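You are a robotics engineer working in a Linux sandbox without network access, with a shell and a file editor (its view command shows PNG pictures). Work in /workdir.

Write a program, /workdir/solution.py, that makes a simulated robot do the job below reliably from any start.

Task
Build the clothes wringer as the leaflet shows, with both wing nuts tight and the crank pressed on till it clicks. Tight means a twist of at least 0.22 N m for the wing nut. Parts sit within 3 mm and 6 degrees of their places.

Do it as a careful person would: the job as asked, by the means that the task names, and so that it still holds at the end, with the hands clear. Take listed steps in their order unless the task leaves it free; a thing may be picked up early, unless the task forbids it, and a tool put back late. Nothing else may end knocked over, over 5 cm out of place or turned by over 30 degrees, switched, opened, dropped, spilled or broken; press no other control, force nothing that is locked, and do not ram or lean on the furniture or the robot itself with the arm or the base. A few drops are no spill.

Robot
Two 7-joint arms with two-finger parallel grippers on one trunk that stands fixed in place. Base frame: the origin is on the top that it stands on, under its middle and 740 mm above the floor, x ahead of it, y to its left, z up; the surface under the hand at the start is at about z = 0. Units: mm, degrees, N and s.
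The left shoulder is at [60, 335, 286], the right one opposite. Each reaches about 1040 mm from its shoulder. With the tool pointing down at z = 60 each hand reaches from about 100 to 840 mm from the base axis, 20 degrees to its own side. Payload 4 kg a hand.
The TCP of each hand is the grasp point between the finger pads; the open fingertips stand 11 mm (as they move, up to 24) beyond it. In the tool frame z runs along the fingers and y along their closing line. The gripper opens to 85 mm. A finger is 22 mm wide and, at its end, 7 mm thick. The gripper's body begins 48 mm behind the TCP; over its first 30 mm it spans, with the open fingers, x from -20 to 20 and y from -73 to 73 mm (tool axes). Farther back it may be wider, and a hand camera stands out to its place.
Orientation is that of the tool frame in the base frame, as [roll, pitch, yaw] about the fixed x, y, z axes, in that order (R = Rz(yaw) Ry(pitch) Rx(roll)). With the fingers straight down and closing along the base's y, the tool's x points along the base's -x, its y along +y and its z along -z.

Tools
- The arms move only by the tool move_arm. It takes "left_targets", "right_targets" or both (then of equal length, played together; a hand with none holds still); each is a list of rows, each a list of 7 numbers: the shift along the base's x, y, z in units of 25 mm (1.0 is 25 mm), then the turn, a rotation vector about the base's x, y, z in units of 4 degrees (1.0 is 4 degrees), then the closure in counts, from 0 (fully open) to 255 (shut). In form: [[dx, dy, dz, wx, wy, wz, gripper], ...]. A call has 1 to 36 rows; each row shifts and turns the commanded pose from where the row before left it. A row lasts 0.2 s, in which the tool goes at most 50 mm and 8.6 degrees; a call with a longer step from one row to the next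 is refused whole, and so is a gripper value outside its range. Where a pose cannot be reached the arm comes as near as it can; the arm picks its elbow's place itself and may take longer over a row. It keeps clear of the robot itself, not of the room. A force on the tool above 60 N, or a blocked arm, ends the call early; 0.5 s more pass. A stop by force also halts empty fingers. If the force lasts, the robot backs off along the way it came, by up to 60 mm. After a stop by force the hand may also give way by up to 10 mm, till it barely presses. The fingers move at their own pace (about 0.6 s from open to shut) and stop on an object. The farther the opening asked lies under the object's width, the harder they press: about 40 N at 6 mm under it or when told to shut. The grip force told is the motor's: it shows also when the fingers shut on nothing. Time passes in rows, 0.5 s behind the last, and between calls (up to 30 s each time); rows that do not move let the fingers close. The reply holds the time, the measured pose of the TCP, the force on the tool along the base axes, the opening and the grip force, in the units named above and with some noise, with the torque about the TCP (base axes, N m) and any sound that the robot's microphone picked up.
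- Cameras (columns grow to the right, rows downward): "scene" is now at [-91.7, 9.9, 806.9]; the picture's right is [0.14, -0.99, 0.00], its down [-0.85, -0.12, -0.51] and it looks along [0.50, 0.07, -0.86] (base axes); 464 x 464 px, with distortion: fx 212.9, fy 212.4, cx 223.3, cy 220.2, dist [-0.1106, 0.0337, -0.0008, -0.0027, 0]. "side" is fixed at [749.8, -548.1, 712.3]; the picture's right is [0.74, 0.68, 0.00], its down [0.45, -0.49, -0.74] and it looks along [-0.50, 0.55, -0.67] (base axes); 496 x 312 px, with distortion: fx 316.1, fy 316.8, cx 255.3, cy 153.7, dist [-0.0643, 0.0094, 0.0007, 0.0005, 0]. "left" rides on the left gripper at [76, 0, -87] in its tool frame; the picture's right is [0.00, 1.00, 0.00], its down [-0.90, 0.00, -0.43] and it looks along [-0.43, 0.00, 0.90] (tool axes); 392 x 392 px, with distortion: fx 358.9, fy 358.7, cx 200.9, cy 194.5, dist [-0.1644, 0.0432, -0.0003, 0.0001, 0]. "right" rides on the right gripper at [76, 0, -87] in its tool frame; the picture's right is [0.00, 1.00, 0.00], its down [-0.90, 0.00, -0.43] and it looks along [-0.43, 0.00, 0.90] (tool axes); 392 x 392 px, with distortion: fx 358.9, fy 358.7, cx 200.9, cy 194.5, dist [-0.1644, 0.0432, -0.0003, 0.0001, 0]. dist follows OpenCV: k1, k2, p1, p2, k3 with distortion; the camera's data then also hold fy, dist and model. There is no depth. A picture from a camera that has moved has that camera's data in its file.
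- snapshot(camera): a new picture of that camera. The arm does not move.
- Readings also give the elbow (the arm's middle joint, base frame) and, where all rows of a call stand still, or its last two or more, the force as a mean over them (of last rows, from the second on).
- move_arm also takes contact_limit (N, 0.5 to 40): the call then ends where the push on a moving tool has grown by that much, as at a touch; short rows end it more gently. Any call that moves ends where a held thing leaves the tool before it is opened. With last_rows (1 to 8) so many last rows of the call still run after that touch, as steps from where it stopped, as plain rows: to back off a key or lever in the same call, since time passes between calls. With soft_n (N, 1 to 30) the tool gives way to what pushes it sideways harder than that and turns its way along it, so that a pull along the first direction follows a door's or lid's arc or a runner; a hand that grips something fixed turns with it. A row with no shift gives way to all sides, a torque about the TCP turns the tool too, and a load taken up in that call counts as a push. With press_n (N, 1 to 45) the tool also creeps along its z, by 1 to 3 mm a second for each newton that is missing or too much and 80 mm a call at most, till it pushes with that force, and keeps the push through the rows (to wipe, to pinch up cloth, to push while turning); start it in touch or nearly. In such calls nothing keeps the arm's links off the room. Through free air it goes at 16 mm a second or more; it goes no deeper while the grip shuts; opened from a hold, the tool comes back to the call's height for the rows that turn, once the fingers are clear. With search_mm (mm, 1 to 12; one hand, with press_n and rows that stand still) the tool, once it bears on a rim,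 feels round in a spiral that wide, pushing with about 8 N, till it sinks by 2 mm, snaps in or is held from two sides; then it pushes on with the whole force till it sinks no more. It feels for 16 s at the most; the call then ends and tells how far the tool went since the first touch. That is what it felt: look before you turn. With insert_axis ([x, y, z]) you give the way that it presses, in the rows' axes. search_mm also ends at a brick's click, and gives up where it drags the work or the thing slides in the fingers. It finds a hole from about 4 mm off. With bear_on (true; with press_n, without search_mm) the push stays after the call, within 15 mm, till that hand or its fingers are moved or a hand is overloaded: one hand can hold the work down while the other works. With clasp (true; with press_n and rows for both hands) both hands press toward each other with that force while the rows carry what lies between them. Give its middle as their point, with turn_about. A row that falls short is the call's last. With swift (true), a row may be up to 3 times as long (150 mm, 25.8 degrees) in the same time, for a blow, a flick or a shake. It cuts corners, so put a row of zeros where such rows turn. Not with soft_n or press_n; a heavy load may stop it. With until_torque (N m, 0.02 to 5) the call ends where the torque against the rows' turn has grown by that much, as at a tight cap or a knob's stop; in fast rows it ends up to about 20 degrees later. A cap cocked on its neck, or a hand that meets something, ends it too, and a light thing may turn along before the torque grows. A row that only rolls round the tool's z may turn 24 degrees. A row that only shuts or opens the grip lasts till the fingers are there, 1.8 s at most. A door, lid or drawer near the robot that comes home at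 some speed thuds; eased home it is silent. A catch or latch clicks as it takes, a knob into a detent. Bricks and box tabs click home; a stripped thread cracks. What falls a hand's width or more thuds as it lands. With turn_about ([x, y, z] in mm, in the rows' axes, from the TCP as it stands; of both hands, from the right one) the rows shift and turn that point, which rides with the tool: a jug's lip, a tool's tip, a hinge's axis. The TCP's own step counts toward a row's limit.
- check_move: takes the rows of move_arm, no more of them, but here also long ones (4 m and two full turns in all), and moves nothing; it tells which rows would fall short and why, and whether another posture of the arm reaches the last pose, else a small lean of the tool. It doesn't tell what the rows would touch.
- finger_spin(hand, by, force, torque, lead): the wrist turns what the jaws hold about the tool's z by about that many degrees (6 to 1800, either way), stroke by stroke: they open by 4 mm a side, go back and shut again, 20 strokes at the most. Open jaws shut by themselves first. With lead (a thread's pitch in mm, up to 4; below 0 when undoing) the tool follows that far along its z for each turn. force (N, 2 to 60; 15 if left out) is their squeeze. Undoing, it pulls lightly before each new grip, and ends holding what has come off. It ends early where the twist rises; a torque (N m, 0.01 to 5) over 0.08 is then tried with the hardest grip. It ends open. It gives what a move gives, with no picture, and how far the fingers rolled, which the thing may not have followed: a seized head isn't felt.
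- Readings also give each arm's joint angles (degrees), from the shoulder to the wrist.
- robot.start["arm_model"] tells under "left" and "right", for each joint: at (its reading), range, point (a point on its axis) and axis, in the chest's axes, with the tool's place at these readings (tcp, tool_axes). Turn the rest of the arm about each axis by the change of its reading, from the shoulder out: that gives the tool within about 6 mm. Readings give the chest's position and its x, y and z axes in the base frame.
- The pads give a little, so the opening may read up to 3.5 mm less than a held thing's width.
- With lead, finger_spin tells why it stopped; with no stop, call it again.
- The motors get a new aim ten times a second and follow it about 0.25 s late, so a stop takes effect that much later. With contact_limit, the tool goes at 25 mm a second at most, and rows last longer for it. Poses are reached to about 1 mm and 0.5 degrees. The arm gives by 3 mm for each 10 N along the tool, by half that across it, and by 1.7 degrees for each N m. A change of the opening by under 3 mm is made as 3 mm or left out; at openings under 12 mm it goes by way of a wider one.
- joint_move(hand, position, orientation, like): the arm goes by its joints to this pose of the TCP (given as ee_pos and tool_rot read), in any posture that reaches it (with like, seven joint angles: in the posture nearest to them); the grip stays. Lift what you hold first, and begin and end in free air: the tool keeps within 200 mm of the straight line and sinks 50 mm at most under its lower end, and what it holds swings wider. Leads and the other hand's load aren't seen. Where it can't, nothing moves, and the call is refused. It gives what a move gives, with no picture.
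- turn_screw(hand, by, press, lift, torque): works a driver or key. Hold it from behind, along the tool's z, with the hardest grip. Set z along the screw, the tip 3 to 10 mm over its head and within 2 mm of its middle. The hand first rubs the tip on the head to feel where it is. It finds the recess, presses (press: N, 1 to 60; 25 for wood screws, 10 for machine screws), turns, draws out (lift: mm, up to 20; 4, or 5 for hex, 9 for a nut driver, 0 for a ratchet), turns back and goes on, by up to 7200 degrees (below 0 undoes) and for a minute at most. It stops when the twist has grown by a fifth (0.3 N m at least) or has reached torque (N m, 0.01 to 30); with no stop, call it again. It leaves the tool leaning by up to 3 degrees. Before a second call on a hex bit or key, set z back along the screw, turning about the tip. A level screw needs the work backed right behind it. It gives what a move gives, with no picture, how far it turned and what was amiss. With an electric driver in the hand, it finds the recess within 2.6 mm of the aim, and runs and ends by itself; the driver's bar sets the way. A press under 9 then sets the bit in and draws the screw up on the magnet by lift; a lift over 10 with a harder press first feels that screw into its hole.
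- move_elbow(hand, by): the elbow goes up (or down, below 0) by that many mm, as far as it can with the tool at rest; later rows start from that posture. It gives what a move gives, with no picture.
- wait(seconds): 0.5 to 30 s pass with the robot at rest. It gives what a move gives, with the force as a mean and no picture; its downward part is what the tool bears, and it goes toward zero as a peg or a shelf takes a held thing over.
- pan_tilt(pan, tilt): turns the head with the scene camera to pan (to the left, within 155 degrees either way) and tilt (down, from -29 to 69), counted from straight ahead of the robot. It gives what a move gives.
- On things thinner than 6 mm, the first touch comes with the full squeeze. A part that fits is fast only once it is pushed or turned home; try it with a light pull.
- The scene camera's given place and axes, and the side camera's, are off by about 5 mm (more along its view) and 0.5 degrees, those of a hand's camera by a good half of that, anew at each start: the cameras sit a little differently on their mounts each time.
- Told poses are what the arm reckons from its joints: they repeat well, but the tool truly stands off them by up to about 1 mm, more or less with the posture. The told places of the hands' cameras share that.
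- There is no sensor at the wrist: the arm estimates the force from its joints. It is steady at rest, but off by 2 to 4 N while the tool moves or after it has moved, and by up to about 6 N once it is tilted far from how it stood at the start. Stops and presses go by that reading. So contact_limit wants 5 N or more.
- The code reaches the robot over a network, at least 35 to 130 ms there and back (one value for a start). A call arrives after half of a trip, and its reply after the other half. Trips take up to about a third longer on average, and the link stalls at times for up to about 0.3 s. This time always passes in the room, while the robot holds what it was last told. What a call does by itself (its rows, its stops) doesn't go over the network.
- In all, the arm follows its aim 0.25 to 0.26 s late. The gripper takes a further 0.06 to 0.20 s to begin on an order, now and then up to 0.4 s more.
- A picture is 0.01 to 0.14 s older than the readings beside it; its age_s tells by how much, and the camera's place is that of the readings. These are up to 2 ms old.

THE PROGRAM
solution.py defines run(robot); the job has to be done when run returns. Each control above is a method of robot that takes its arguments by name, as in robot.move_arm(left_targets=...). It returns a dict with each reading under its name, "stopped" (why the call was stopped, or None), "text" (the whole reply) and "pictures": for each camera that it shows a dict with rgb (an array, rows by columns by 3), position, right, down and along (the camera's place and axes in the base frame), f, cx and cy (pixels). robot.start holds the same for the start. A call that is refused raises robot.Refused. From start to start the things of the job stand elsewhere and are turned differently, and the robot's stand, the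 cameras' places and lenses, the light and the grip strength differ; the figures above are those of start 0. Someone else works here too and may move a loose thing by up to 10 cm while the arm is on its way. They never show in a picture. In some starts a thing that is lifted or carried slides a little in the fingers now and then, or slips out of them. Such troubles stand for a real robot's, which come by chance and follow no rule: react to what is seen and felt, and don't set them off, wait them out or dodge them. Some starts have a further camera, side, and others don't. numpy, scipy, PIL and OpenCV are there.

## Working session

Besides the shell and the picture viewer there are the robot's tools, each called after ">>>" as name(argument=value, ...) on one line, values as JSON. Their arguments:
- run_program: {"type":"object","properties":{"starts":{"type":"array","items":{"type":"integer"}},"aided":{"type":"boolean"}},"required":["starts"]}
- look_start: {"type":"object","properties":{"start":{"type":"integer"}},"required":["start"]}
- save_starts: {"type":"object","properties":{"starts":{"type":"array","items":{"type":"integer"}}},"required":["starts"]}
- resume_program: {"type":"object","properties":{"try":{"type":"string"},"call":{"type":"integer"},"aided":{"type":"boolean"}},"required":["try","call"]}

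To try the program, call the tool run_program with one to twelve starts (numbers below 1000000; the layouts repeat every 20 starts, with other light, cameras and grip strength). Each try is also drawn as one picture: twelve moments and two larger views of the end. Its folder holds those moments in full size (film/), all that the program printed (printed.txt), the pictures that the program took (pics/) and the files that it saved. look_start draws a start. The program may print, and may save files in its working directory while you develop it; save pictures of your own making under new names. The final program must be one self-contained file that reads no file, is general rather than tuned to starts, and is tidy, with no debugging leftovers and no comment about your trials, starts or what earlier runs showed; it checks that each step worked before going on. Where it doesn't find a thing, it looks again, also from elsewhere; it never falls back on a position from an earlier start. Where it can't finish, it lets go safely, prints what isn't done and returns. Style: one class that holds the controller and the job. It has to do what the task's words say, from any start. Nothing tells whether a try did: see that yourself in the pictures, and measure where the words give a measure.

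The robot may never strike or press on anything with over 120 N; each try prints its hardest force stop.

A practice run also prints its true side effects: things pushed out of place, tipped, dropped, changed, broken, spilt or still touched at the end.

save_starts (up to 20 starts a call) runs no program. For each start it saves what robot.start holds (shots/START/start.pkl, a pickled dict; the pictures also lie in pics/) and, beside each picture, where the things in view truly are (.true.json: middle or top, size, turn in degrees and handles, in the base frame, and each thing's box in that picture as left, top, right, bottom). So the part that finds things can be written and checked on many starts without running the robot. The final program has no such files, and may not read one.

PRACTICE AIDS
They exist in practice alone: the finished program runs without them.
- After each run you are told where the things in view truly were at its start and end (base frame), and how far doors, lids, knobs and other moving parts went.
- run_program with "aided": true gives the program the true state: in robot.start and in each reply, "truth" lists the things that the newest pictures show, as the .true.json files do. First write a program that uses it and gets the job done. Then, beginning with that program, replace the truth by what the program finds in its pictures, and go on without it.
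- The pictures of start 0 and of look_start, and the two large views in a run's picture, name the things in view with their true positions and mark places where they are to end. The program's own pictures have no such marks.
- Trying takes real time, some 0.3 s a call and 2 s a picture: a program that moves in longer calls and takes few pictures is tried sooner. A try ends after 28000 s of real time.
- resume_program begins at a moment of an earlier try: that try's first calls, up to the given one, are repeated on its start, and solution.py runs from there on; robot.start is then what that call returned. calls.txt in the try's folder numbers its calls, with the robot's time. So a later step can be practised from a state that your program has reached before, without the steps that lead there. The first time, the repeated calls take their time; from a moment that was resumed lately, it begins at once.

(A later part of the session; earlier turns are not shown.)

```bash
cd /workdir; sed -n 1,380p src/4_ctl.py
```

```text
# ---------------------------------------------------------------- the controller and the job

SURE, LIKELY, FINE = 1.0, 0.55, (5, 4, 3, 2, 2)
SURVEY = [("left", 400), ("left", 200), ("right", -400), ("right", -200), ("right", 0)]
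SURVEY_SHIFTS = [(330, 0), (250, 60), (430, -60), (330, 120), (500, 0)]


def require(condition, trouble):
    if not condition:
        raise RuntimeError(trouble)


def cheapest(options, cost, surcharge, limit=np.inf):
    """The least total under the limit and its option; the surcharge is worked out only where it can matter."""
    best = limit, None
    for price, option in sorted(((cost(option), option) for option in options), key=lambda entry: entry[0]):
        if price < best[0]:
            best = min(best, (price + surcharge(option), option), key=lambda entry: entry[0])
    return best


class Wringer:
    """One hand works at a time, by its own camera, while the other waits at the side."""

    def __init__(self, robot):
        self.robot = robot
        self.state = robot.start
        self.hand = "right"
        self.aim = self.tool()
        self.closure = 0
        self.told = {hand: inv(self.tool(hand)) @ camera_of(robot.start["pictures"][hand]) for hand in SIDE}
        self.mount = dict(self.told)
        self.table, self.latest, self.frames, self.berths = {}, {}, {}, {}
        self.fixtures = list(ROBOT)
        self.todo = list(STEPS)
        self.built, self.loose, self.shunned, self.blanks, self.laid = [], [], [], [], []
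        self.load = None
        self.clicked = False
        self.attempt = 0

    # ------------------------------------------------------------ moving

    def reading(self, name):
        return self.state[f"{self.hand}_{name}"]

    def tool(self, hand=None):
        hand = hand or self.hand
        pose = shift(*self.state[hand + "_ee_pos"])
        pose[:3, :3] = Rotation.from_euler("xyz", self.state[hand + "_tool_rot"], degrees=True).as_matrix()
        return pose

    def follow(self, poses, **options):
        """Runs the tool through the poses; False where something stopped it."""
        for begin in range(0, len(poses), 36):
            way = [self.aim] + poses[begin:begin + 36]
            rows = [[*((b - a)[:3, 3] / 25), *(six_of(b @ inv(a))[3:] / 4), self.closure] for a, b in zip(way, way[1:])]
            self.state = self.robot.move_arm(**{self.hand + "_targets": np.array(rows).tolist()}, **options)
            miss = six_of(inv(way[-1]) @ self.tool())
            tracking = not self.state["stopped"] and norm(miss) < 2
            self.aim = way[-1] @ nudge(miss * (0.3 if tracking else 1))
            self.clicked |= any(sound in self.state["text"].partition("heard")[2] for sound in ("snap", "click"))
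            require(not self.load or self.gripping(), "it slipped out of the fingers")
            if self.state["stopped"]:
                return False
        return True

    def route(self, goal, step):
        """Poses on the straight way, turning the way round that the last joint allows."""
        hand, start = self.hand, self.aim
        guess = easy_yaw(hand, start) - SIDE[hand] * self.reading("joint angles")[6]
        first = guess + wrap(yaw_of(start) - guess)
        last = easy_yaw(hand, goal) + wrap(yaw_of(goal) - easy_yaw(hand, goal))
        if norm(six_of(inv(start) @ goal)[3:]) < 45 and norm((goal - start)[:2, 3]) < 100:
            last = first + wrap(last - first)
        a, b = np.r_[start[:3, 3], first, lean_of(start)], np.r_[goal[:3, 3], last, lean_of(goal)]
        count = int(np.ceil(max(norm((b - a)[:3]) / step, (abs(last - first) + norm((b - a)[4:])) / 8, 1)))
        return [tool_at(v[:3], v[3], v[4:]) for v in np.linspace(a, b, count + 1)[1:]]

    def move(self, goal, step=25.0, **options):
        return self.follow(self.route(goal, step) + [goal], **options)

    def drag(self, goals):
        """Takes the tool through the goals against a resistance, aiming ahead by as much as the arm gives."""
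        aim, ahead = self.aim, np.zeros(3)
        for goal in goals:
            self.aim, aim = aim, shift(*ahead) @ goal
            self.move(aim, 3)
            ahead = np.clip(ahead + (goal - self.tool())[:3, 3], -7, 7)

    def rise(self, z=TRAVEL, step=25.0):
        if self.aim[2, 3] < z - 3:
            self.move(shift(z=z - self.aim[2, 3]) @ self.aim, step)

    def raise_elbow(self):
        """Brings the elbow up, and undoes any half turn that the shoulder's joints have taken against each other."""
        hand = self.hand
        self.state = self.robot.move_elbow(hand=hand, by=300)
        joints = self.reading("joint angles")
        if abs(joints[0]) > 110 or abs(joints[2]) > 70:
            swing = -SIDE[hand] * heading(wrist_from_shoulder(hand, self.aim))
            roll = -SIDE[hand] * wrap(yaw_of(self.aim) - easy_yaw(hand, self.aim))
            with suppress(self.robot.Refused):
                self.state = self.robot.joint_move(hand=hand, position=self.reading("ee_pos"),
                                                   orientation=self.reading("tool_rot"), like=[swing, 10, 0, 90, 0, 80, roll])
        self.aim = self.tool()

    def aloft(self, goal):
        """A pose above the goal and above everything, with as much of the goal's lean as the arm manages there."""
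        point = [*goal[:2, 3], max(TRAVEL, goal[2, 3])]
        poses = [tool_at(point, yaw_of(goal), share * lean_of(goal)) for share in (1, 0.75, 0.5, 0.25)]
        return min(poses, key=lambda pose: max(strain(self.hand, pose), 0.9))

    def travel(self, goal):
        """Up, across above everything, and down to the goal; straight there where that is short and clear.
        A held part stays low as far as the way is clear."""
        def clear(pose):
            return self.room(pose, self.reading("opening")) > 18 and strain(self.hand, pose) < 0.9

        straight = self.route(goal, 25)
        if self.load and self.aim[2, 3] < 150:
            self.follow(list(takewhile(clear, self.route(shift(z=self.aim[2, 3] - goal[2, 3]) @ goal, 20))))
        elif not self.load and len(straight) < 10 and 90 < min(self.aim[2, 3], goal[2, 3]) < 285 and all(map(clear, straight)):
            if self.move(goal) and norm(six_of(inv(goal) @ self.aim)) < 5:
                return
        above = self.aloft(goal)
        for tolerance in (5, 5, 30):
            self.rise(above[2, 3])
            self.move(above, 25 if self.load else 35)
            self.raise_elbow()
            if norm(six_of(inv(above) @ self.aim)) < tolerance:
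                self.move(goal)
                break
        require(norm(six_of(inv(goal) @ self.aim)) < 5, "the arm did not get there")

    def grip(self, opening):
        self.closure = int(np.clip(round(255 * (1 - opening / 85)), 0, 255))
        self.follow([self.aim] * 3)

    def gripping(self):
        return self.reading("grip_force") > 8

    def park(self):
        self.travel(tool_at([300, 520 * SIDE[self.hand], 360], 90 * SIDE[self.hand]))

    def use(self, hand):
        if hand != self.hand:
            self.park()
            self.hand, self.closure = hand, 0
            self.aim = self.tool()

    # ------------------------------------------------------------ looking

    def look(self):
        picture = self.robot.snapshot(camera=self.hand)["pictures"][self.hand]
        table = self.table.setdefault(self.hand, tint(np.median(picture["rgb"], axis=(0, 1))))
        tool = camera_of(picture) @ inv(self.told[self.hand])
        self.latest[self.hand] = make_view(picture, tool, self.mount[self.hand], self.reading("opening"), table)
        return self.latest[self.hand]

    def observe(self, part, pose):
        """Three pictures of a part at about this pose: from above and aslant from two sides."""
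        middle, others = apply(pose, part.core.mean(0)), self.assembly() + self.fixtures
        points = apply(pose, part.point[::len(part.point) // 80])
        axes = (turn(Z, 25 * self.attempt) @ level(pose))[:3, :3]

        def cost(tool):
            return strain(self.hand, tool) + tool[2, 3] / 300 + norm(six_of(inv(self.aim) @ tool)[3:]) / 250

        def flaws(tool):
            view = SimpleNamespace(**{**vars(self.latest[self.hand]), "camera": tool @ self.mount[self.hand],
                                      "blockers": [(finger_shape(85), tool)]})
            return 3 * (self.room(tool, 85) < 20) + 4 * (1 - in_sight(view, points, others).mean())

        views = []
        for slants in ([0 * X], [24 * X, -24 * X], [24 * Y, -24 * Y]):
            tools = [shift(*middle) @ turn(axes @ slant) @ overhead((160 + 1.5 * part.radius + extra) * Z, yaw)
                     for slant, extra, yaw in product(slants, (0, 70, 140), range(0, 360, 30))]
            self.travel(cheapest(tools, cost, flaws)[1])
            views.append(self.look())
        return views

    def survey(self, x, y):
        """Pictures of the whole table from above, by hand."""
        views = {hand: [] for hand in SIDE}
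        for hand, side in sorted(SURVEY, key=lambda spot: spot[0] != self.hand):
            self.use(hand)
            self.travel(overhead([x, side + y * SIDE[hand], 440], 90 * SIDE[hand]))
            views[hand].append(self.look())
        return views

    def calibrate(self, frame):
        """Finds the camera's true place on the hand, and the frame's pose as this hand sees it, from three sides."""
        views = []
        for yaw in 90 * SIDE[self.hand] * np.array([1, 2, 3]):
            self.travel(tool_at([*(frame[:2, 3] - 45 * turn(Z, yaw)[:2, 0]), 300], yaw))
            views.append(self.look())
        pads = make_shape(pad_solids(85.2))
        bare = [SimpleNamespace(**{**vars(view), "blockers": []}) for view in views]

        def unpack(numbers):
            return self.told[self.hand] @ nudge(numbers[3:]), about(frame, [*numbers[:2], 0, 0, 0, numbers[2]])

        def scene(numbers):
            mount, pose = unpack(numbers)
            return ([(view, view.tool @ mount, FRAME, pose, ()) for view in views]
                    + [(view, view.tool @ mount, pads, view.tool, ()) for view in bare])

        found = fit(scene, [6, 6, 3, 2, 2.5, 3.5, 0.2, 0.2, 0.2], reaches=(20, 16, 12, 8, 6, 4, 3, 2, 2))
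        log('calibrate', found, [round(agreement(v, s, p, o), 2) for v, _, s, p, o in scene(found)], six_of(unpack(found)[1]))  #DEV
        require(min(agreement(view, FRAME, pose, others) for view, _, _, pose, others in scene(found)[:3]) > 0.35,
                "the frame is not where it seemed to be")
        self.mount[self.hand], self.frames[self.hand] = unpack(found)

    def find_frame(self, views):
        """Finds the frame, or where it stands now."""
        if len(self.frames) == len(SIDE):
            frame = track_frame(views, self.frames[self.hand], self.built)
            require(frame is not None, "the frame is not to be seen")
            return self.note_frame(frame)
        sightings = [sighting for view in views for sighting in search(view, "frame", self.fixtures, FLOORS[0])]
        require(sightings, "the frame is not to be seen")
        frame = level(max(sightings, key=lambda sighting: sighting.score).pose)
        frame[2, 3] = 0
        for hand in sorted(SIDE, key=lambda hand: hand != self.hand):
            self.use(hand)
            self.calibrate(frame)

    def note_frame(self, frame):
        """Enters the frame's pose for both hands, if it is clearly not where it was."""
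        change = level(frame @ inv(self.frames[self.hand]))
        change[2, 3] = 0
        corners = apply(self.frames[self.hand], FRAME.corners)
        if norm(apply(change, corners) - corners).mean() > 1.8:
            log('FRAME MOVED', six_of(inv(self.frames[self.hand]) @ frame))  #DEV
            self.frames = {hand: change @ pose for hand, pose in self.frames.items()}

    def look_round(self):
        """Finds the frame and all the parts that are still to be fitted; each attempt looks from other places.
        Clear sightings count first, then what was seen before, then mere likenesses at any height."""
        views = self.survey(*SURVEY_SHIFTS[max(self.attempt - 1, 0) % len(SURVEY_SHIFTS)])
        everything = views["left"] + views["right"]
        self.fixtures = ROBOT + (find_leaflet(everything) or self.fixtures[len(ROBOT):])
        self.find_frame(everything)
        for hand in SIDE:
            for view in views[hand]:
                view.camera = view.tool @ self.mount[hand]
        wanted, earlier, self.loose = [step.name for step in self.todo], self.loose, []

        def sightings(floors, least):
            found = [thing for name, view, floor in product(set(wanted), everything, floors)
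                     for thing in search(view, name, self.assembly() + self.fixtures, floor)
                     if thing.score > least and floor in self.floors_at(thing.middle)]
            return sorted(found, key=lambda thing: 0.2 * self.on_frame(thing.middle) - thing.score + 0.3 * sum(
                name == thing.name and norm(middle - thing.middle) < 30 for name, middle in self.blanks))

        def admit(things):
            for new in things:
                if new.name in wanted and all(norm(new.middle - old.middle) > 18 and (
                        new.name != old.name or gap(new.part, new.pose, old.part, old.pose) > -4) for old in self.loose):
                    wanted.remove(new.name)
                    self.loose.append(new)
                    self.berths.setdefault(new.name, shift(*new.pose[:2, 3], LEVELS[1]) @ turn(Z, heading(new.pose[:3, 0])))
                    log('found', new.name, new.pose[:3, 3], round(heading(new.pose[:3, 0])), new.pose[2, :3], round(getattr(new, 'score', 0), 2))  #DEV

        admit(thing for thing in sightings(FLOORS[:1], SURE) if not self.on_frame(thing.middle))
        log('unsure', wanted, [(t['name'], t['centre'], t['yaw'], t['tilt']) for t in self.robot.seen.values() if t['name'].replace('wringer ', '') in wanted])  #DEV
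        admit(earlier)
        admit(sightings(FLOORS, LIKELY))
        for v in everything: overlay(v, [(t.part, t.pose) for t in self.loose], f'o{self.robot.n:03d}_survey{[id(e) for e in everything].index(id(v))}')  #DEV

    def on_frame(self, point, margin=0):
        return all(abs(apply(inv(self.frames[self.hand]), point)[:2]) < np.add((122, 55), margin))

    def floors_at(self, point):
        """The heights at which a loose part may lie there."""
        return FLOORS if self.on_frame(point, 25) else FLOORS[:2]

    def inspect(self, thing):
        """The loose part as near pictures show it; it takes the place of what was known of it."""
        self.use("left" if thing.middle[1] > 0 else "right")
        views = self.observe(thing.part, thing.pose)
        self.forget(thing)
        others = self.assembly() + self.fixtures
        found = locate(views, thing.name, others, self.floors_at(thing.middle), thing.middle)
        log('inspect', thing.name, *((found.pose[:3, 3], round(heading(found.pose[:3, 0])), found.pose[2, :3], found.odd, found.shown, truly(self, thing.name, found.pose)) if found else ['NONE', truly(self, thing.name, thing.pose)]))  #DEV
        overlays(views, thing.name, (found or thing).pose, 'inspect', thing.middle)  #DEV
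        if not found:
            self.blanks.append((thing.name, thing.middle))
            raise RuntimeError("it is not where it seemed to be")
        return self.note(found)

    def note(self, thing):
        """Enters a loose part, in place of any of its kind that was thought to lie there."""
        self.loose = [thing] + [old for old in self.loose if old.name != thing.name
                                or norm(old.middle - thing.middle) > thing.part.radius]
        return thing

    def forget(self, thing):
        self.loose = [other for other in self.loose if other is not thing]

    def assembly(self):
        frame = self.frames[self.hand]
        return [(FRAME, frame)] + [(part, frame @ place) for part, place in self.built]

    # ------------------------------------------------------------ choosing a hand and a hold

    def room(self, tool, opening, skip=None):
        """How far the hand and its load would be from the things around them."""
        things = self.assembly() + self.fixtures + [(t.part, t.pose) for t in self.loose if t is not skip]
        own = [(hand_shape(round(opening)), tool)] + ([(self.load.part, tool @ self.load.held)] if self.load else [])
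        return min(gap(*mine, *thing) for mine, thing in product(own, things))

    def plan(self, things, holds, places, lifts, limit, steepest):
        """The easiest way to take one of the things to one of the places, which are (cost, pose in the frame)."""
        @cache
        def taking(i, h):
            tool, width = things[i].pose @ holds[h].tool, holds[h].width + 11
            return 3 * np.exp(-min(self.room(backed(tool, up), width, things[i]) + up / 20 for up in (0, 30, 70)) / 2)

        @cache
        def putting(p, h):
            for lift in lifts:
                room = self.room(self.frames[self.hand] @ shift(z=lift) @ places[p][1] @ holds[h].tool,
                                 holds[h].width + 3, things[0])
                if room > 3:
                    break
            return 3 * np.exp(-room / 2) + (lift - lifts[0]) / 60, lift

        def surcharge(option):
            _, _, h, i, p = option
            return taking(i, h) + putting(p, h)[0] + limit * (putting(p, h)[0] > 3.5)

        options = []
        for hand, (h, hold), (i, thing) in product(SIDE, enumerate(holds), enumerate(things)):
            tool = thing.pose @ hold.tool
            cost = hold.cost + effort(hand, tool) + 0.05 * (hand != self.hand)
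            if cost < limit and norm(lean_of(tool)) < steepest and taking(i, h) < 3:
                cost += 0.7 * sum(norm(six_of(inv(tool) @ failed)) < 15 for failed in self.shunned)
                options += [(cost + price + effort(hand, self.frames[hand] @ place @ hold.tool), hand, h, i, p)
                            for p, (price, place) in enumerate(places)]
        cost, option = cheapest(options, lambda option: option[0], surcharge, limit)
        if not option:
            log('plan', things[0].name, 'None', len(options))  #DEV
            return None
        _, hand, h, i, p = option
        log('plan', things[0].name, round(cost, 2), hand, round(taking(i, h), 2), putting(p, h), places[p][0], 'lean', lean_of(things[i].pose @ holds[h].tool), lean_of(self.frames[hand] @ places[p][1] @ holds[h].tool), 'w', holds[h].width, round(yaw_of(things[i].pose @ holds[h].tool)), round(yaw_of(self.frames[hand] @ places[p][1] @ holds[h].tool)))  #DEV
        return SimpleNamespace(cost=cost, hand=hand, hold=holds[h], thing=things[i], place=places[p][1], lift=putting(p, h)[1])

    def plan_step(self, step, things, end=shift()):
        return self.plan(things, step.holds, [(0, end @ step.seat @ way) for way in step.turns], step.lifts, 3.3, 55)

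    def plan_laying_out(self, thing):
        places = self.open_places(thing.name, thing)
        return (self.plan([thing], firm_holds(thing.name), places, [8], 8, 70)
                or self.plan([thing], rough_holds(thing), places, [8], 10, 70))

    def open_places(self, name, skip=None):
        """Where a part can be put down, as (cost, pose in the frame): a nut on the top bar, another small part
        where a large flat one lay, a large one where it lay itself. Turns that were used before cost more, and so
        do places of the crank from which no hand could fit it."""
        part, frame, last = PARTS[name], self.frames[self.hand], STEPS[-1]
        fitting = [(hand, hold, min(effort(hand, frame @ last.seat @ way @ hold.tool) for way in last.turns))
                   for hand, hold in product(SIDE, last.holds)]

        def sequel(place):
            return min(4, *(cost + effort(hand, frame @ place @ hold.tool) for hand, hold, cost in fitting)) if part is CRANK else 0

        own = [inv(frame) @ self.berths[name]]
        flat = [inv(frame) @ self.berths[other] @ shift(x) for other in ("drip pan", "top bar") for x in (-30, 30)]
        spots = [shift(z=NUT_SEAT)] if part is NUT else own + flat if part is CRANK else flat if part.radius < 60 else own
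        places = [(cost + (spot is own[0] and yaw % 180 > 0), spot @ turn(Z, yaw) @ lie)
                  for spot, yaw, (cost, lie) in product(spots, range(0, 360, 30), HANDLING[name][1])]
        return [(cost + sequel(place) + 1.5 * sum(abs(np.diag(inv(old) @ place)[:3]).min() > 0.9 for old in self.laid), place)
                for cost, place in places if all(gap(part, frame @ place, t.part, t.pose) > 4 for t in self.loose if t is not skip)]

    def choose_crank_end(self):
        """Turns the frame's coordinates so that x points to the end at which the crank is easier to press on."""
        missing = {step.name for step in STEPS} - set(self.berths)
```

```bash
cd /workdir; sed -n 380,760p src/4_ctl.py
```

```text
        missing = {step.name for step in STEPS} - set(self.berths)
        require(not missing, "not to be seen: " + ", ".join(sorted(missing)))
        cranks = [thing for thing in self.loose if thing.part is CRANK]
        kept, turned = (self.plan_step(STEPS[-1], cranks, end) for end in (shift(), HALF_TURN))
        if turned and (not kept or turned.cost < kept.cost):
            self.frames = {hand: frame @ HALF_TURN for hand, frame in self.frames.items()}

    # ------------------------------------------------------------ taking and putting

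    def see_loose(self, thing, views, **options):
        """Renews the pose of a loose part that the fingers are about to take."""
        others = self.assembly() + [(t.part, t.pose) for t in self.loose if t is not thing]
        before = thing.pose  #DEV
        fits = relocate(views, thing, others, **options)
        log('near', thing.pose[:3, 3] - before[:3, 3], thing.pose[:3, 3], np.degrees(np.arcsin(thing.pose[2, :3].clip(-1, 1))), round(fits, 2), truly(self, thing.name, thing.pose))  #DEV
        overlay(views[-1], [(thing.part, thing.pose)], f'o{self.robot.n:03d}_near')  #DEV
        if fits < 0.33:
            self.forget(thing)
            raise RuntimeError("it is no longer where it was")

    def approach(self, thing, hold):
        """Brings the open fingers just above the part, which is looked at from two places on the way."""
        def merit(pose):
            sight = apply(inv(pose @ self.mount[self.hand]), thing.middle)
            return (min(self.room(pose, self.reading("opening"), thing), 12) - 12 * (strain(self.hand, pose) > 1)
                    - 8 * (max(abs(sight[:2])) > 0.4 * sight[2]))

        tool = settled(thing) @ hold.tool
        above, axes = backed(tool, 55 + 0.6 * thing.part.radius), level(tool)[:3, :2]
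        asides = [(-45, 0), (-30, 0), (-15, 0), (0, 0), (30, 35), (30, -35), (30, 0), (55, 0)]
        if min(self.room(backed(tool, up), 85, thing) for up in (55, 100, 150)) < 8:
            self.grip(hold.width + 11)
        self.travel(max((shift(*axes @ aside) @ above for aside in asides), key=merit))
        first = self.look()
        self.see_loose(thing, [first])
        self.move(backed(settled(thing) @ hold.tool, 55))
        self.grip(hold.width + 11)
        self.move(backed(settled(thing) @ hold.tool, 30))
        sight = (first.camera - thing.pose)[:3, 3]
        self.see_loose(thing, [first, self.look()], moves=[sight * z / sight[2] for z in (0, -4, 4)], sink=3)

    def take(self, plan):
        """Grips the part as planned, and notes how it sits in the hand before it is lifted."""
        require(plan, "no hand can get at it")
        self.use(plan.hand)
        thing, hold, part = plan.thing, plan.hold, plan.thing.part
        self.shunned.append(thing.pose @ hold.tool)
        self.approach(thing, hold)
        goal = settled(thing) @ hold.tool
        self.move(goal, 2.5, contact_limit=8)
        require(norm((self.tool() - goal)[:3, 3]) < 4, "the fingers met something")
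        self.grip(hold.width - hold.squeeze)
        narrower = hold.width - self.reading("opening")
        require(self.gripping() and -4 < narrower < max(hold.squeeze - 4, 4), "the fingers missed it")
        self.forget(thing)
        view, tilt = self.look(), tilt_slack(thing)
        others = self.assembly() + [(t.part, t.pose) for t in self.loose]
        pads = shift(*apply(goal, tip_reach(hold.width) * Z))
        poses = [refine([view], part, pads @ turn(Z, angle) @ inv(pads) @ thing.pose, [2, 2, 0.05, tilt, tilt, 3], others,
                        (10, 8, 6, 4, 3, 2, 2)) for angle in (range(-60, 61, 8) if narrower > 4 else [0])]
        pose = max(poses, key=lambda pose: agreement(view, part, pose, others))
        held = inv(view.tool) @ pose
        self.load = SimpleNamespace(name=thing.name, part=part, held=held, seen=in_hand(view, part, held))
        log('held', six_of(held @ hold.tool), 'seen', six_of(self.load.seen @ hold.tool), round(agreement(view, part, pose, others), 2), round(agreement(view, part, view.tool @ self.load.seen), 2), truly(self, thing.name, pose))  #DEV
        overlay(view, [(part, pose)], f'o{self.robot.n:03d}_held')  #DEV
        self.rise(self.aim[2, 3] + 24, 6)
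        self.rise(self.aim[2, 3] + 30, 15)

    def watch_load(self):
        """A picture, after which the held part's pose takes in any sliding."""
        load, view, others = self.load, self.look(), self.assembly()
        seen = in_hand(view, load.part, load.seen, others)
        slid = norm(apply(seen, load.part.corners) - apply(load.seen, load.part.corners)).mean()
        before, after = (agreement(view, load.part, view.tool @ held, others) for held in (load.seen, seen))
        if slid > 1.2 and after > before + 0.13:
            load.held, load.seen = seen @ inv(load.seen) @ load.held, seen
        log('watch', 'SLID' * (load.seen is seen), round(slid, 2), round(before, 2), round(after, 2), truly(self, None, view.tool @ load.held))  #DEV
        view.blockers.append((load.part, view.tool @ load.seen))
        return view

    def let_go(self, wider=11):
        """Opens the fingers a little, draws back any finger that is under the part, rises and opens them fully."""
        underneath, self.load = self.load and abs(self.aim[2, 1]) > 0.55, None
        self.grip(self.reading("opening") + wider)
        if underneath:
            self.move(shift(z=3) @ self.aim, 1.5)
            self.move(shift(*-20 * self.aim[:2, 2], 1) @ self.aim, 2)
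        self.move(shift(z=25) @ self.aim if underneath else backed(self.aim, 25), 5)
        self.rise(260)
        self.grip(85)

    def put_aside(self):
        """Lowers the held part onto an open place, as near upright as the hold allows, and lets go."""
        load, frame = self.load, self.frames[self.hand]

        def tool(place, lift=0):
            return shift(z=lift) @ frame @ place @ inv(load.held)

        def crowding(option):
            return 3 * np.exp(-self.room(tool(option[1], 8), self.reading("opening") + 11) / 2)

        places = self.open_places(load.name)
        require(places, "there is no room to put it down")
        _, (_, place) = cheapest(places, lambda option: option[0] + effort(self.hand, tool(option[1])), crowding)
        log('aside', six_of(frame @ place), lean_of(tool(place)))  #DEV
        self.travel(tool(place, 30))
        self.watch_load()
        self.move(tool(place, 8), 4, contact_limit=8)
        self.move(tool(place, -4), 1, contact_limit=6)
        self.let_go()
        self.laid.append(shift(*-place[:3, 3]) @ place)
        return self.note(make_thing(load.name, frame @ place))

    def aim_at(self, step, views):
        """The frame's pose, as the pictures show it around the step's seat."""
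        others = self.assembly()[1:]
        frame = refine(views, FRAME, self.frames[self.hand], [0.8, 0.8, 0.5, 0.03, 0.03, 0.15], others, FINE)
        log('frame', six_of(inv(self.frames[self.hand]) @ frame), [round(agreement(v, FRAME, frame, others), 2) for v in views])  #DEV
        require(agreement(views[0], FRAME, frame, others) > 0.3, "the frame has moved")
        if step.guide:
            shape, place = step.guide
            frame = refine(views, shape, frame @ place, [0.8, 0.8, 0.3, 0.01, 0.01, 0.01], (), FINE) @ inv(place)
            log('guide', six_of(inv(self.frames[self.hand]) @ frame))  #DEV
        overlay(views[-1], [views[-1].blockers[-1], (step.guide[0], frame @ step.guide[1]) if step.guide else (FRAME, frame)], f'o{self.robot.n:03d}_aim', others * (not step.guide))  #DEV
        return frame

    def insert(self, step, plan):
        """Brings the held part to its seat; where it meets an edge, draws back and tries a little to one side."""
        frame = self.frames[self.hand]
        across = np.array([1.6 * Z, Y] if step.axis is X else [X, Y])

        def goal(distance, poke=(0, 0)):
            return frame @ shift(*(distance * step.axis + poke @ across)) @ plan.place @ inv(self.load.held)

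        def still_to_go():
            return (inv(frame) @ self.tool() @ self.load.held - plan.place)[:3, 3] @ step.axis

        distance = step.catch + 10
        start = goal(distance)
        lookout = min((shift(*side * frame[:2, 1], max(z - start[2, 3], 0)) @ start
                       for z in (TRAVEL, 250, 210) for side in (70, -70)),
                      key=lambda pose: strain(self.hand, pose) + 3 * (self.room(pose, 85) < 20) - pose[2, 3] / 80)
        self.travel(lookout)
        first = self.watch_load()
        frame = self.aim_at(step, [first])
        self.move(shift(z=(lookout - start)[2, 3]) @ goal(distance))
        if not self.move(goal(distance), 5, contact_limit=9):
            require(step.axis is Z, "something is in the way")
            distance = still_to_go() + 10
            self.move(goal(distance), 2)
        deepest, pokes, self.clicked = np.inf, [np.zeros(2)], False
        while pokes:
            poke = pokes.pop(0)
            frame = self.aim_at(step, [first, self.watch_load()])
            self.move(goal(distance - 4, poke), 2)
            self.move(goal(plan.lift or -3, poke), 1.3, contact_limit=9)
            left = still_to_go()
            log('POKE', step.name, poke, round(left - plan.lift, 2))  #DEV
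            if left < plan.lift + min(step.catch / 2, 5.5) or self.clicked and step.part is CRANK:
                return
            if left < deepest - 4:
                deepest, pokes = left, list(poke + POKES)
            distance = max(deepest + 10, left + 6)
            self.move(goal(distance, poke), 2)
        self.move(goal(max(distance, step.catch + 7)), 3)
        raise RuntimeError("it does not go in")

    def see_at_seat(self, step, views):
        """The part's pose if the pictures show it at or near its seat, and how far from the seat that is."""
        frame, others = self.frames[self.hand], self.assembly()
        if len(views) > 1:
            frame = refine(views, FRAME, frame, [0.8, 0.8, 0.5, 0.03, 0.03, 0.15], others[1:], FINE)
            self.note_frame(frame)
        seats = np.array([frame @ step.seat @ way for way in step.ways])
        pose = best_pose(views, step.part, seats, step.play, others)
        shown, off = evidence(views, step.part, pose, others)[:2], norm((pose - seats)[:, :3, 3]).min()
        log('SEATED', step.name, len(views), all(shown > step.proof), round(off, 1), six_of(inv(frame @ step.seat) @ pose), shown, truly(self, step.name, pose))  #DEV
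        overlays(views, step.name, pose, 'seated', (frame @ step.seat)[:3, 3])  #DEV
        return (pose if all(shown > step.proof) else None), off

    def see_seated(self, step, trouble):
        """The pose of a fitted part, from where the hand is."""
        pose, off = self.see_at_seat(step, [self.look()])
        require(pose is not None and off < 5, trouble)
        return pose

    def seated(self, step):
        """Whether the part is seen in its seat; one that is only near it counts as loose."""
        pose, off = self.see_at_seat(step, self.observe(step.part, self.frames[self.hand] @ step.seat))
        if pose is None:
            return False
        thing = self.note(make_thing(step.name, pose, odd=True))
        if off < (2.4 if step.play is LENGTHWISE else 4):
            self.forget(thing)
            return True
        return False

    # ------------------------------------------------------------ the wing nuts and the crank

    def twist(self):
        """The torque against turning clockwise, as the resting arm reads it."""
        self.follow([self.aim] * 2)
        return self.reading("torque")[2]

    def roll(self, angle, pace, **options):
        """Turns the tool clockwise about the vertical."""
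        angles = np.linspace(0, angle, 1 + int(np.ceil(abs(angle) / pace)))[1:]
        return self.follow([about(self.aim, np.array([0, 0, 0, 0, 0, -a])) for a in angles], **options)

    def spare_roll(self):
        """How far the wrist can comfortably go on turning clockwise."""
        return 90 + wrap(yaw_of(self.aim) - easy_yaw(self.hand, self.aim))

    def wind(self, push):
        """Turns the nut between the pads till the wrist ends, or its wings push the pads apart with that force."""
        for _ in range(8):
            if self.spare_roll() < 5:
                break
            free = self.roll(self.spare_roll(), 10, until_torque=0.35)
            for count in range(16):
                if self.reading("grip_force") > push and not self.state["stopped"]:
                    return True
                if self.reading("grip_force") < 3 and (free or count > 2):
                    break
                self.roll(3, 1.5)
        return False

    def tighten(self, step):
        """Screws the nut down by half turns, with the fingers as a fork round its body, till it is well tight."""
        stud = apply(self.frames[self.hand], step.seat[:3, 3])
        easy = easy_yaw(self.hand, tool_at(stud, 0))
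        self.travel(tool_at(stud + 70 * Z, easy))
        nut = self.see_seated(step, "it is not on its stud")
        goal = tool_at([*nut[:2, 3], NUT_SEAT + 5 + tip_reach(NUT_FORK)], easy + 10 + wrap(heading(nut[:3, 0]) - easy - 10, 180))
        self.grip(52)
        self.move(shift(z=35) @ goal)
        self.move(goal, 2.5, contact_limit=9)
        require(norm((self.tool() - goal)[:3, 3]) < 3, "the fingers met something")
        push = 14
        for _ in range(20):
            self.grip(NUT_FORK)
            require(self.reading("opening") < NUT_FORK + 5, "the fingers are on its wings")
            if self.wind(push):
                loaded = self.twist()
                self.grip(52)
                log('TWIST', push, loaded, self.twist())  #DEV
                if loaded - self.twist() > 0.33:
                    return self.let_go()
                push = min(push + 3, 22)
            else:
                self.grip(52)
            self.roll(-190 if self.spare_roll() < 30 else -10, 12)
        raise RuntimeError("it does not get tight")

    def press_crank(self, step):
        """Pushes the held crank along the roller, ever harder, till it clicks; takes it off again if it does not."""
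        frame, start = self.frames[self.hand], self.aim
        out, ahead = frame[:3, 0], 0

        def frame_slid():
            return -(inv(frame @ step.seat) @ self.tool() @ self.load.held)[0, 3] - ROLLER_PLAY

        while not self.clicked and ahead < 40 and self.reading("contact_force") @ out < 50 and frame_slid() < 6:
            ahead += 3
            if not self.follow([shift(*(back - ahead) * out) @ start for back in (2, 1, 0, 0, 0)]):
                break
            self.aim = shift(*-ahead * out) @ start
        self.note_frame(frame @ shift(-max(frame_slid(), 0)))
        self.move(shift(*3 * out) @ self.tool() if self.clicked else shift(*30 * out) @ start, 2)
        require(self.clicked, "it does not click")
        self.let_go(6)

    def hang_crank(self, step):
        """Leads the crank by its handle till it hangs down, with the roller drawn back to the middle."""
        for _ in range(4):
            crank, off = self.see_at_seat(step, self.observe(CRANK, self.frames[self.hand] @ step.seat))
            require(crank is not None and off < 7, "it is not on the roller")
            seat = self.frames[self.hand] @ step.seat
            out, _, _, rolled = six_of(inv(seat) @ crank)[:4]
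            if abs(rolled) < 3.5 and abs(out) < 1.6:
                return
            course = [(out, rolled)] + [(0, angle) for angle in np.linspace(rolled, 0, 2 + int(abs(rolled) / 10))[1:]]
            ways = [[shift(*apply(seat @ shift(x) @ turn(X, angle), HANDLE) - seat[:3, 3]) @ seat @ hold.tool
                     for x, angle in course] for hold in HANDLE_HOLDS]
            way = min(ways, key=lambda way: max(strain(self.hand, tool) + (self.room(tool, 36) < 5) for tool in way))
            self.grip(HANDLE_WIDTH + 11)
            self.travel(backed(way[0], 25))
            require(self.move(way[0], 2.5, contact_limit=9), "the fingers met something")
            self.grip(HANDLE_WIDTH - 2)
            self.drag(way[1:] + 2 * way[-1:])
            self.let_go()
        raise RuntimeError("it does not turn down")

    # ------------------------------------------------------------ the job

    def prepare(self):
        if not self.attempt:
            self.use("left")
            self.look_round()
        self.choose_crank_end()

    def fetch(self, step):
        """Takes the step's part in a hold that it can be fitted with, laying it out afresh where it lies awkwardly."""
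        things = [thing for thing in self.loose if thing.name == step.name]
        require(things, "it is not to be seen")
        plan = self.plan_step(step, things) if len(things) > 1 else None
        thing = plan.thing if plan else things[0]
        for _ in range(4):
            thing = self.inspect(thing)
            plan = self.plan_step(step, [thing])
            if plan:
                self.take(plan)
                return plan
            self.take(self.plan_laying_out(thing))
            thing = self.put_aside()
        raise RuntimeError("it does not lie so that it can be fitted")

    def fit_part(self, step):
        if self.attempt and self.seated(step):
            return
        self.insert(step, self.fetch(step))
        if step.part is CRANK:
            return self.press_crank(step)
        self.let_go()
        require(self.seated(step), "it does not sit in its place")

    def recover(self):
        """Puts down what the hand holds, and brings the hand up clear."""
        if self.load and self.gripping():
            self.put_aside()
        else:
            self.let_go()

    def persist(self, name, action, *arguments):
        """Does something; where that fails, looks round and has another go, with the same hand to begin."""
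        for self.attempt in range(8):
            try:
                if self.attempt:
                    hand = self.hand
                    self.recover()
                    self.look_round()
                    self.use(hand)
                return action(*arguments)
            except (RuntimeError, self.robot.Refused) as trouble:
                print(f"{name}: {trouble}")
                log('TROUBLE', name, trouble)  #DEV
        raise RuntimeError(name)

    def do_step(self, step):
        self.persist(step.name, self.fit_part, step)
        if step.part is NUT:
            keep(self, 'nut on')  #DEV
            self.persist(step.name, self.tighten, step)
        if step.part is CRANK:
            self.persist(step.name, self.hang_crank, step)
        self.built.append((step.part, step.seat))
        self.shunned, self.blanks, self.laid = [], [], []

    def build(self):
        try:
            if not self.frames:  #DEV0
                self.persist("looking round", self.prepare)
            while self.todo:
                keep(self, self.todo[0].name)  #DEV
                self.do_step(self.todo[0])
                self.todo.pop(0)
            print("The wringer is built.")
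        except RuntimeError:
            print("Not done:", ", ".join(step.name for step in self.todo))
            for way_out in (self.recover, self.let_go):
                with suppress(RuntimeError, self.robot.Refused):
                    way_out()
        with suppress(RuntimeError, self.robot.Refused):
            self.park()


def run(robot):
    return dev_run(robot)  #DEV
    Wringer(robot).build()
```

```bash
cd /workdir; cat dev/t_plan.py; cat dev/t_st.py; cat dev/lib.py | head -50; cat dg.sh lg.sh; ls runs/032_start92 | head -100 | tr '\n' ' '
```

```text
import sys,glob,json,time
src=open('/workdir/solution.py').read(); exec(src)
OUT=[]
def log(*a): OUT.append(a)
def world(s):
    T={}
    for f in glob.glob(f'/workdir/shots/{s}/**/*.true.json',recursive=True):
        d=json.load(open(f)); d=d if isinstance(d,list) else d.get('things',d)
        for t in d: T[t['name'],tuple(t['centre'])]=t
    w=Wringer.__new__(Wringer); w.hand='left'; w.load=None; w.built=[]; w.loose=[]; w.shunned=[]; w.fixtures=list(ROBOT); w.berths={}; w.laid=[]
    for t in T.values():
        n=t['name'].replace('wringer ','')
        if n=='frame': w.frames={h:true_pose(t) for h in SIDE}
        elif n=='leaflet': w.fixtures.append((LEAFLET,shift(t['centre'][0]-96,t['centre'][1])))
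        elif n in PARTS: w.loose.append(make_thing(n,true_pose(t))); w.berths[n]=shift(*true_pose(t)[:2,3],4)@turn(Z,heading(true_pose(t)[:3,0]))
    return w
def chain(w,st,thing):
    """plans till it can be fitted"""
    out=[]; w.laid=[]
    for k in range(4):
        p=w.plan_step(st,[thing])
        if p: out.append(f"{p.hand[0]}{p.cost:.1f}"); w.hand=p.hand; break
        p=w.plan_laying_out(thing)
        if not p: out.append('NONE'); break
        P=w.frames['left']@p.place
        out.append(f"[{p.hand[0]}{p.cost:.1f} w{p.hold.width} {norm(lean_of(thing.pose@p.hold.tool)):.0f}>{norm(lean_of(P@p.hold.tool)):.0f} up{P[2,2]:.1f}]")
        w.loose=[t for t in w.loose if t is not thing]; w.laid.append(shift(*-p.place[:3,3])@p.place)
        if P[2,2]>0.4 and st.name!='crank': P=level(P); P=shift(z=(182 if st.part is NUT else 4)-apply(P,st.part.corners)[:,2].min())@P
        thing=make_thing(st.name,righted(st.name,P)); w.loose.append(thing)
    w.loose=[t for t in w.loose if t is not thing]
    return ''.join(out)
if __name__=='__main__':
  mode=sys.argv[1]
  for s in map(int,sys.argv[2:]):
    w=world(s); rng=np.random.default_rng(s)
    t0=time.time(); w.choose_crank_end(); line=[]
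    for st in STEPS:
        thing=[t for t in w.loose if t.name==st.name][0]
        if st.part is NUT and abs(thing.pose[2,2])<.7: thing.pose=thing.pose@turn(Z,18)
        if mode=='odd':
            w.forget(thing); F=w.frames['left']
            for _ in range(200):
                k=rng.integers(len(st.part.rests)); u=rng.random()
                P=shift(*(u*thing.pose[:2,3]+(1-u)*F[:2,3]+rng.normal(0,50,2)))@turn(Z,rng.uniform(0,360))@st.part.rests[k].pose
                P=shift(z=11.5 if gap(st.part,P,*w.assembly()[0])<0 else 0)@P
                if all(gap(st.part,P,*o)>-0.5 for o in w.assembly()+w.fixtures+[(t.part,t.pose) for t in w.loose]) and abs(apply(inv(F),P[:3,3])[1])>30: break
            thing=make_thing(st.name,P); w.loose.append(thing); tag=f"{k}@{apply(inv(F),P[:3,3])[:2].round().astype(int)}"
        else: tag=''
        line.append(f"{st.name[:5]}{tag} "+chain(w,st,thing)); w.built.append((st.part,st.seat))
    print(s,' | '.join(line),f'{time.time()-t0:.0f}s',flush=True)
import sys,glob,re; A=sys.argv[1:]; sys.argv=sys.argv[:1]; __name__='x'
exec(open('/workdir/dev/t_plan.py').read())
for s in A:
    n=re.findall(r'KEEP crank (\d+)',open(f'/workdir/runs/032_start{s}/log.txt').read())[0]
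    w=Wringer.__new__(Wringer); w.robot=SimpleNamespace(); restore(w,f'/workdir/runs/032_start{s}/state_{n}.pkl')
    OUT.clear(); p=w.plan_step(STEPS[-1],[t for t in w.loose if t.part is CRANK]); print(s,n,p and six_of(p.place)[3].round(),OUT)
import sys,pickle,json,glob,os,time
sys.path.insert(0,'/workdir/dev')
from mont import mont
import re
_src=''.join(open(f'/workdir/src/{f}').read() for f in ('1_geo.py','0_dev.py','2_parts.py','3_vis.py'))
exec(_src)
def log(*a): print(*a)
SETS=['/workdir/runs/006_start3','/workdir/runs/006_start16']+[f'/workdir/runs/007_start{s}' for s in (12,25,49,77,104,131)]
NOMINAL=np.eye(4); NOMINAL[:3,:3]=np.array([[0,1,0],[-np.cos(np.radians(25.5)),0,-np.sin(np.radians(25.5))],[-np.sin(np.radians(25.5)),0,np.cos(np.radians(25.5))]]).T; NOMINAL[:3,3]=[76,0,-87]
CAL=pickle.load(open('/workdir/dev/cal.pkl','rb'))
TABLE={D+h[:4]:tint(np.median(np.vstack([pickle.load(open(f'{D}/{h}_s{i}.pkl','rb'))[0]['rgb'].reshape(-1,3) for i in (0,1)]),0)) for D in SETS for h in SIDE}
def V(f,cal=None):
    p,o=pickle.load(open(f,'rb'))[:2]
    tool=camera_of(p)@inv(NOMINAL)
    v=make_view(p,tool,NOMINAL if cal is None else NOMINAL@nudge(cal[3:9]),85,TABLE.get(f.rsplit('/',1)[0]+f.rsplit('/',1)[1][:4],np.array([.22,-.33,4.8]))); v.name=f; v.truth=o.get('truth'); return v
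def L(D,h,n,cal=True): return V(f'{D}/{h}_{n}.pkl' if os.path.exists(f'{D}/{h}_{n}.pkl') else f'{D}/{n}.pkl',CAL[D,h] if cal else None)
def O(f):
    """a view saved by overlay"""
    d=pickle.load(open(f,'rb')) if isinstance(f,str) else f
    v=make_view(dict(rgb=d['rgb'],f=d['focal'][0],fy=d['focal'][1],cx=d['centre'][0],cy=d['centre'][1],dist=d['dist']),d['tool'],inv(d['tool'])@d['camera'],d.get('opening',85),d.get('table',np.array([.22,-.33,4.8]))); v.poses=d['poses']; v.name=f; return v
def truth(d,name=None): return [t for t in json.load(open(d+'/truth.json')) if name in (None,t['name'])]
def draw(view,items,scale=3,crop=None,raw=False,gain=1.0):
    im=cv2.resize((view.rgb*gain).clip(0,255).astype(np.uint8),None,fx=scale,fy=scale,interpolation=cv2.INTER_CUBIC)
    allp=[]
    for it in items:
        _,px,nn=seen_edges(view,*it)
        allp.append(px)
        if not raw:
            for q in px: cv2.circle(im,tuple(int(round(x)) for x in (q+0.5)*scale-0.5),1,(0,255,255),-1)
    if crop:
        c=(np.vstack(allp).min(0)+np.vstack(allp).max(0))/2*scale if sum(map(len,allp)) else np.array(im.shape[1::-1])/2
        im=cv2.getRectSubPix(im,(crop,crop),tuple(np.round(c)))
    return im[::-1,::-1].copy()
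def ortho(view,pose,u,v,res=6,grid=10,gain=1.0):
    U,W=np.meshgrid(np.arange(u[0],u[1],1/res),np.arange(v[1],v[0],-1/res))
    im=sample(view.rgb,project(view,apply(pose,np.stack([U,W,0*U],-1)))); im=(im*gain).clip(0,255).astype(np.uint8)
    for a in range(int(np.ceil(u[0]/grid))*grid,int(u[1]),grid):
        x=int(round((a-u[0])*res)); im[::6,x]=(0,255,255); cv2.putText(im,str(a),(x+2,12),0,0.4,(255,255,255),1)
    for b in range(int(np.ceil(v[0]/grid))*grid+grid*(v[0]%grid==0),int(v[1]),grid):
        y=int(round((v[1]-b)*res)); im[y,::6]=(0,255,255); cv2.putText(im,str(b),(0,y-2),0,0.4,(255,255,255),1)
    return im
#!/bin/bash
# digest of a log: no plain calls
grep -v '^#' runs/$1/log.txt | sed 's/np.float64//g; s/array//g; s/\(\.[0-9][0-9]\)[0-9]*/\1/g' | cut -c1-${2:-230}
#!/bin/bash
# compact log
sed 's/np.float64//g; s/array//g; s/\(\.[0-9][0-9]\)[0-9]*/\1/g; s/ j \[[^]]*\]//; s/(right hand)//; s/(left hand)//' runs/$1/log.txt | grep -v " snap [lr]" | cut -c1-${2:-170}
calls.txt film film.png log.txt o058_survey0.jpg o058_survey0.pkl o058_survey1.jpg o058_survey1.pkl o058_survey2.jpg o058_survey2.pkl o058_survey3.jpg o058_survey3.pkl o058_survey4.jpg o058_survey4.pkl o064_inspect.jpg o064_inspect.mv o070_near.jpg o070_near.pkl o074_near.jpg o074_near.pkl o077_held.jpg o077_held.pkl o085_aim.jpg o085_aim.pkl o089_aim.jpg o089_aim.pkl o1001_held.jpg o1001_held.pkl o1009_aim.jpg o1009_aim.pkl o1013_aim.jpg o1013_aim.pkl o1017_aim.jpg o1017_aim.pkl o1021_aim.jpg o1021_aim.pkl o1025_aim.jpg o1025_aim.pkl o1029_aim.jpg o1029_aim.pkl o1033_aim.jpg o1033_aim.pkl o1037_aim.jpg o1037_aim.pkl o1041_aim.jpg o1041_aim.pkl o1045_aim.jpg o1045_aim.pkl o1049_aim.jpg o1049_aim.pkl o104_seated.jpg o104_seated.mv o1053_aim.jpg o1053_aim.pkl o1057_aim.jpg o1057_aim.pkl o1061_aim.jpg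 o1061_aim.pkl o1065_aim.jpg o1065_aim.pkl o1069_aim.jpg o1069_aim.pkl o1073_aim.jpg o1073_aim.pkl o1077_aim.jpg o1077_aim.pkl o1081_aim.jpg o1081_aim.pkl o1085_aim.jpg o1085_aim.pkl o1089_aim.jpg o1089_aim.pkl o1093_aim.jpg o1093_aim.pkl o1097_aim.jpg o1097_aim.pkl o1101_aim.jpg o1101_aim.pkl o1105_aim.jpg o1105_aim.pkl o1109_aim.jpg o1109_aim.pkl o1113_aim.jpg o1113_aim.pkl o1117_aim.jpg o1117_aim.pkl o1121_aim.jpg o1121_aim.pkl o1125_aim.jpg o1125_aim.pkl o1195_survey0.jpg o1195_survey0.pkl o1195_survey1.jpg o1195_survey1.pkl o1195_survey2.jpg o1195_survey2.pkl o1195_survey3.jpg o1195_survey3.pkl o1195_survey4.jpg o1195_survey4.pkl 
```

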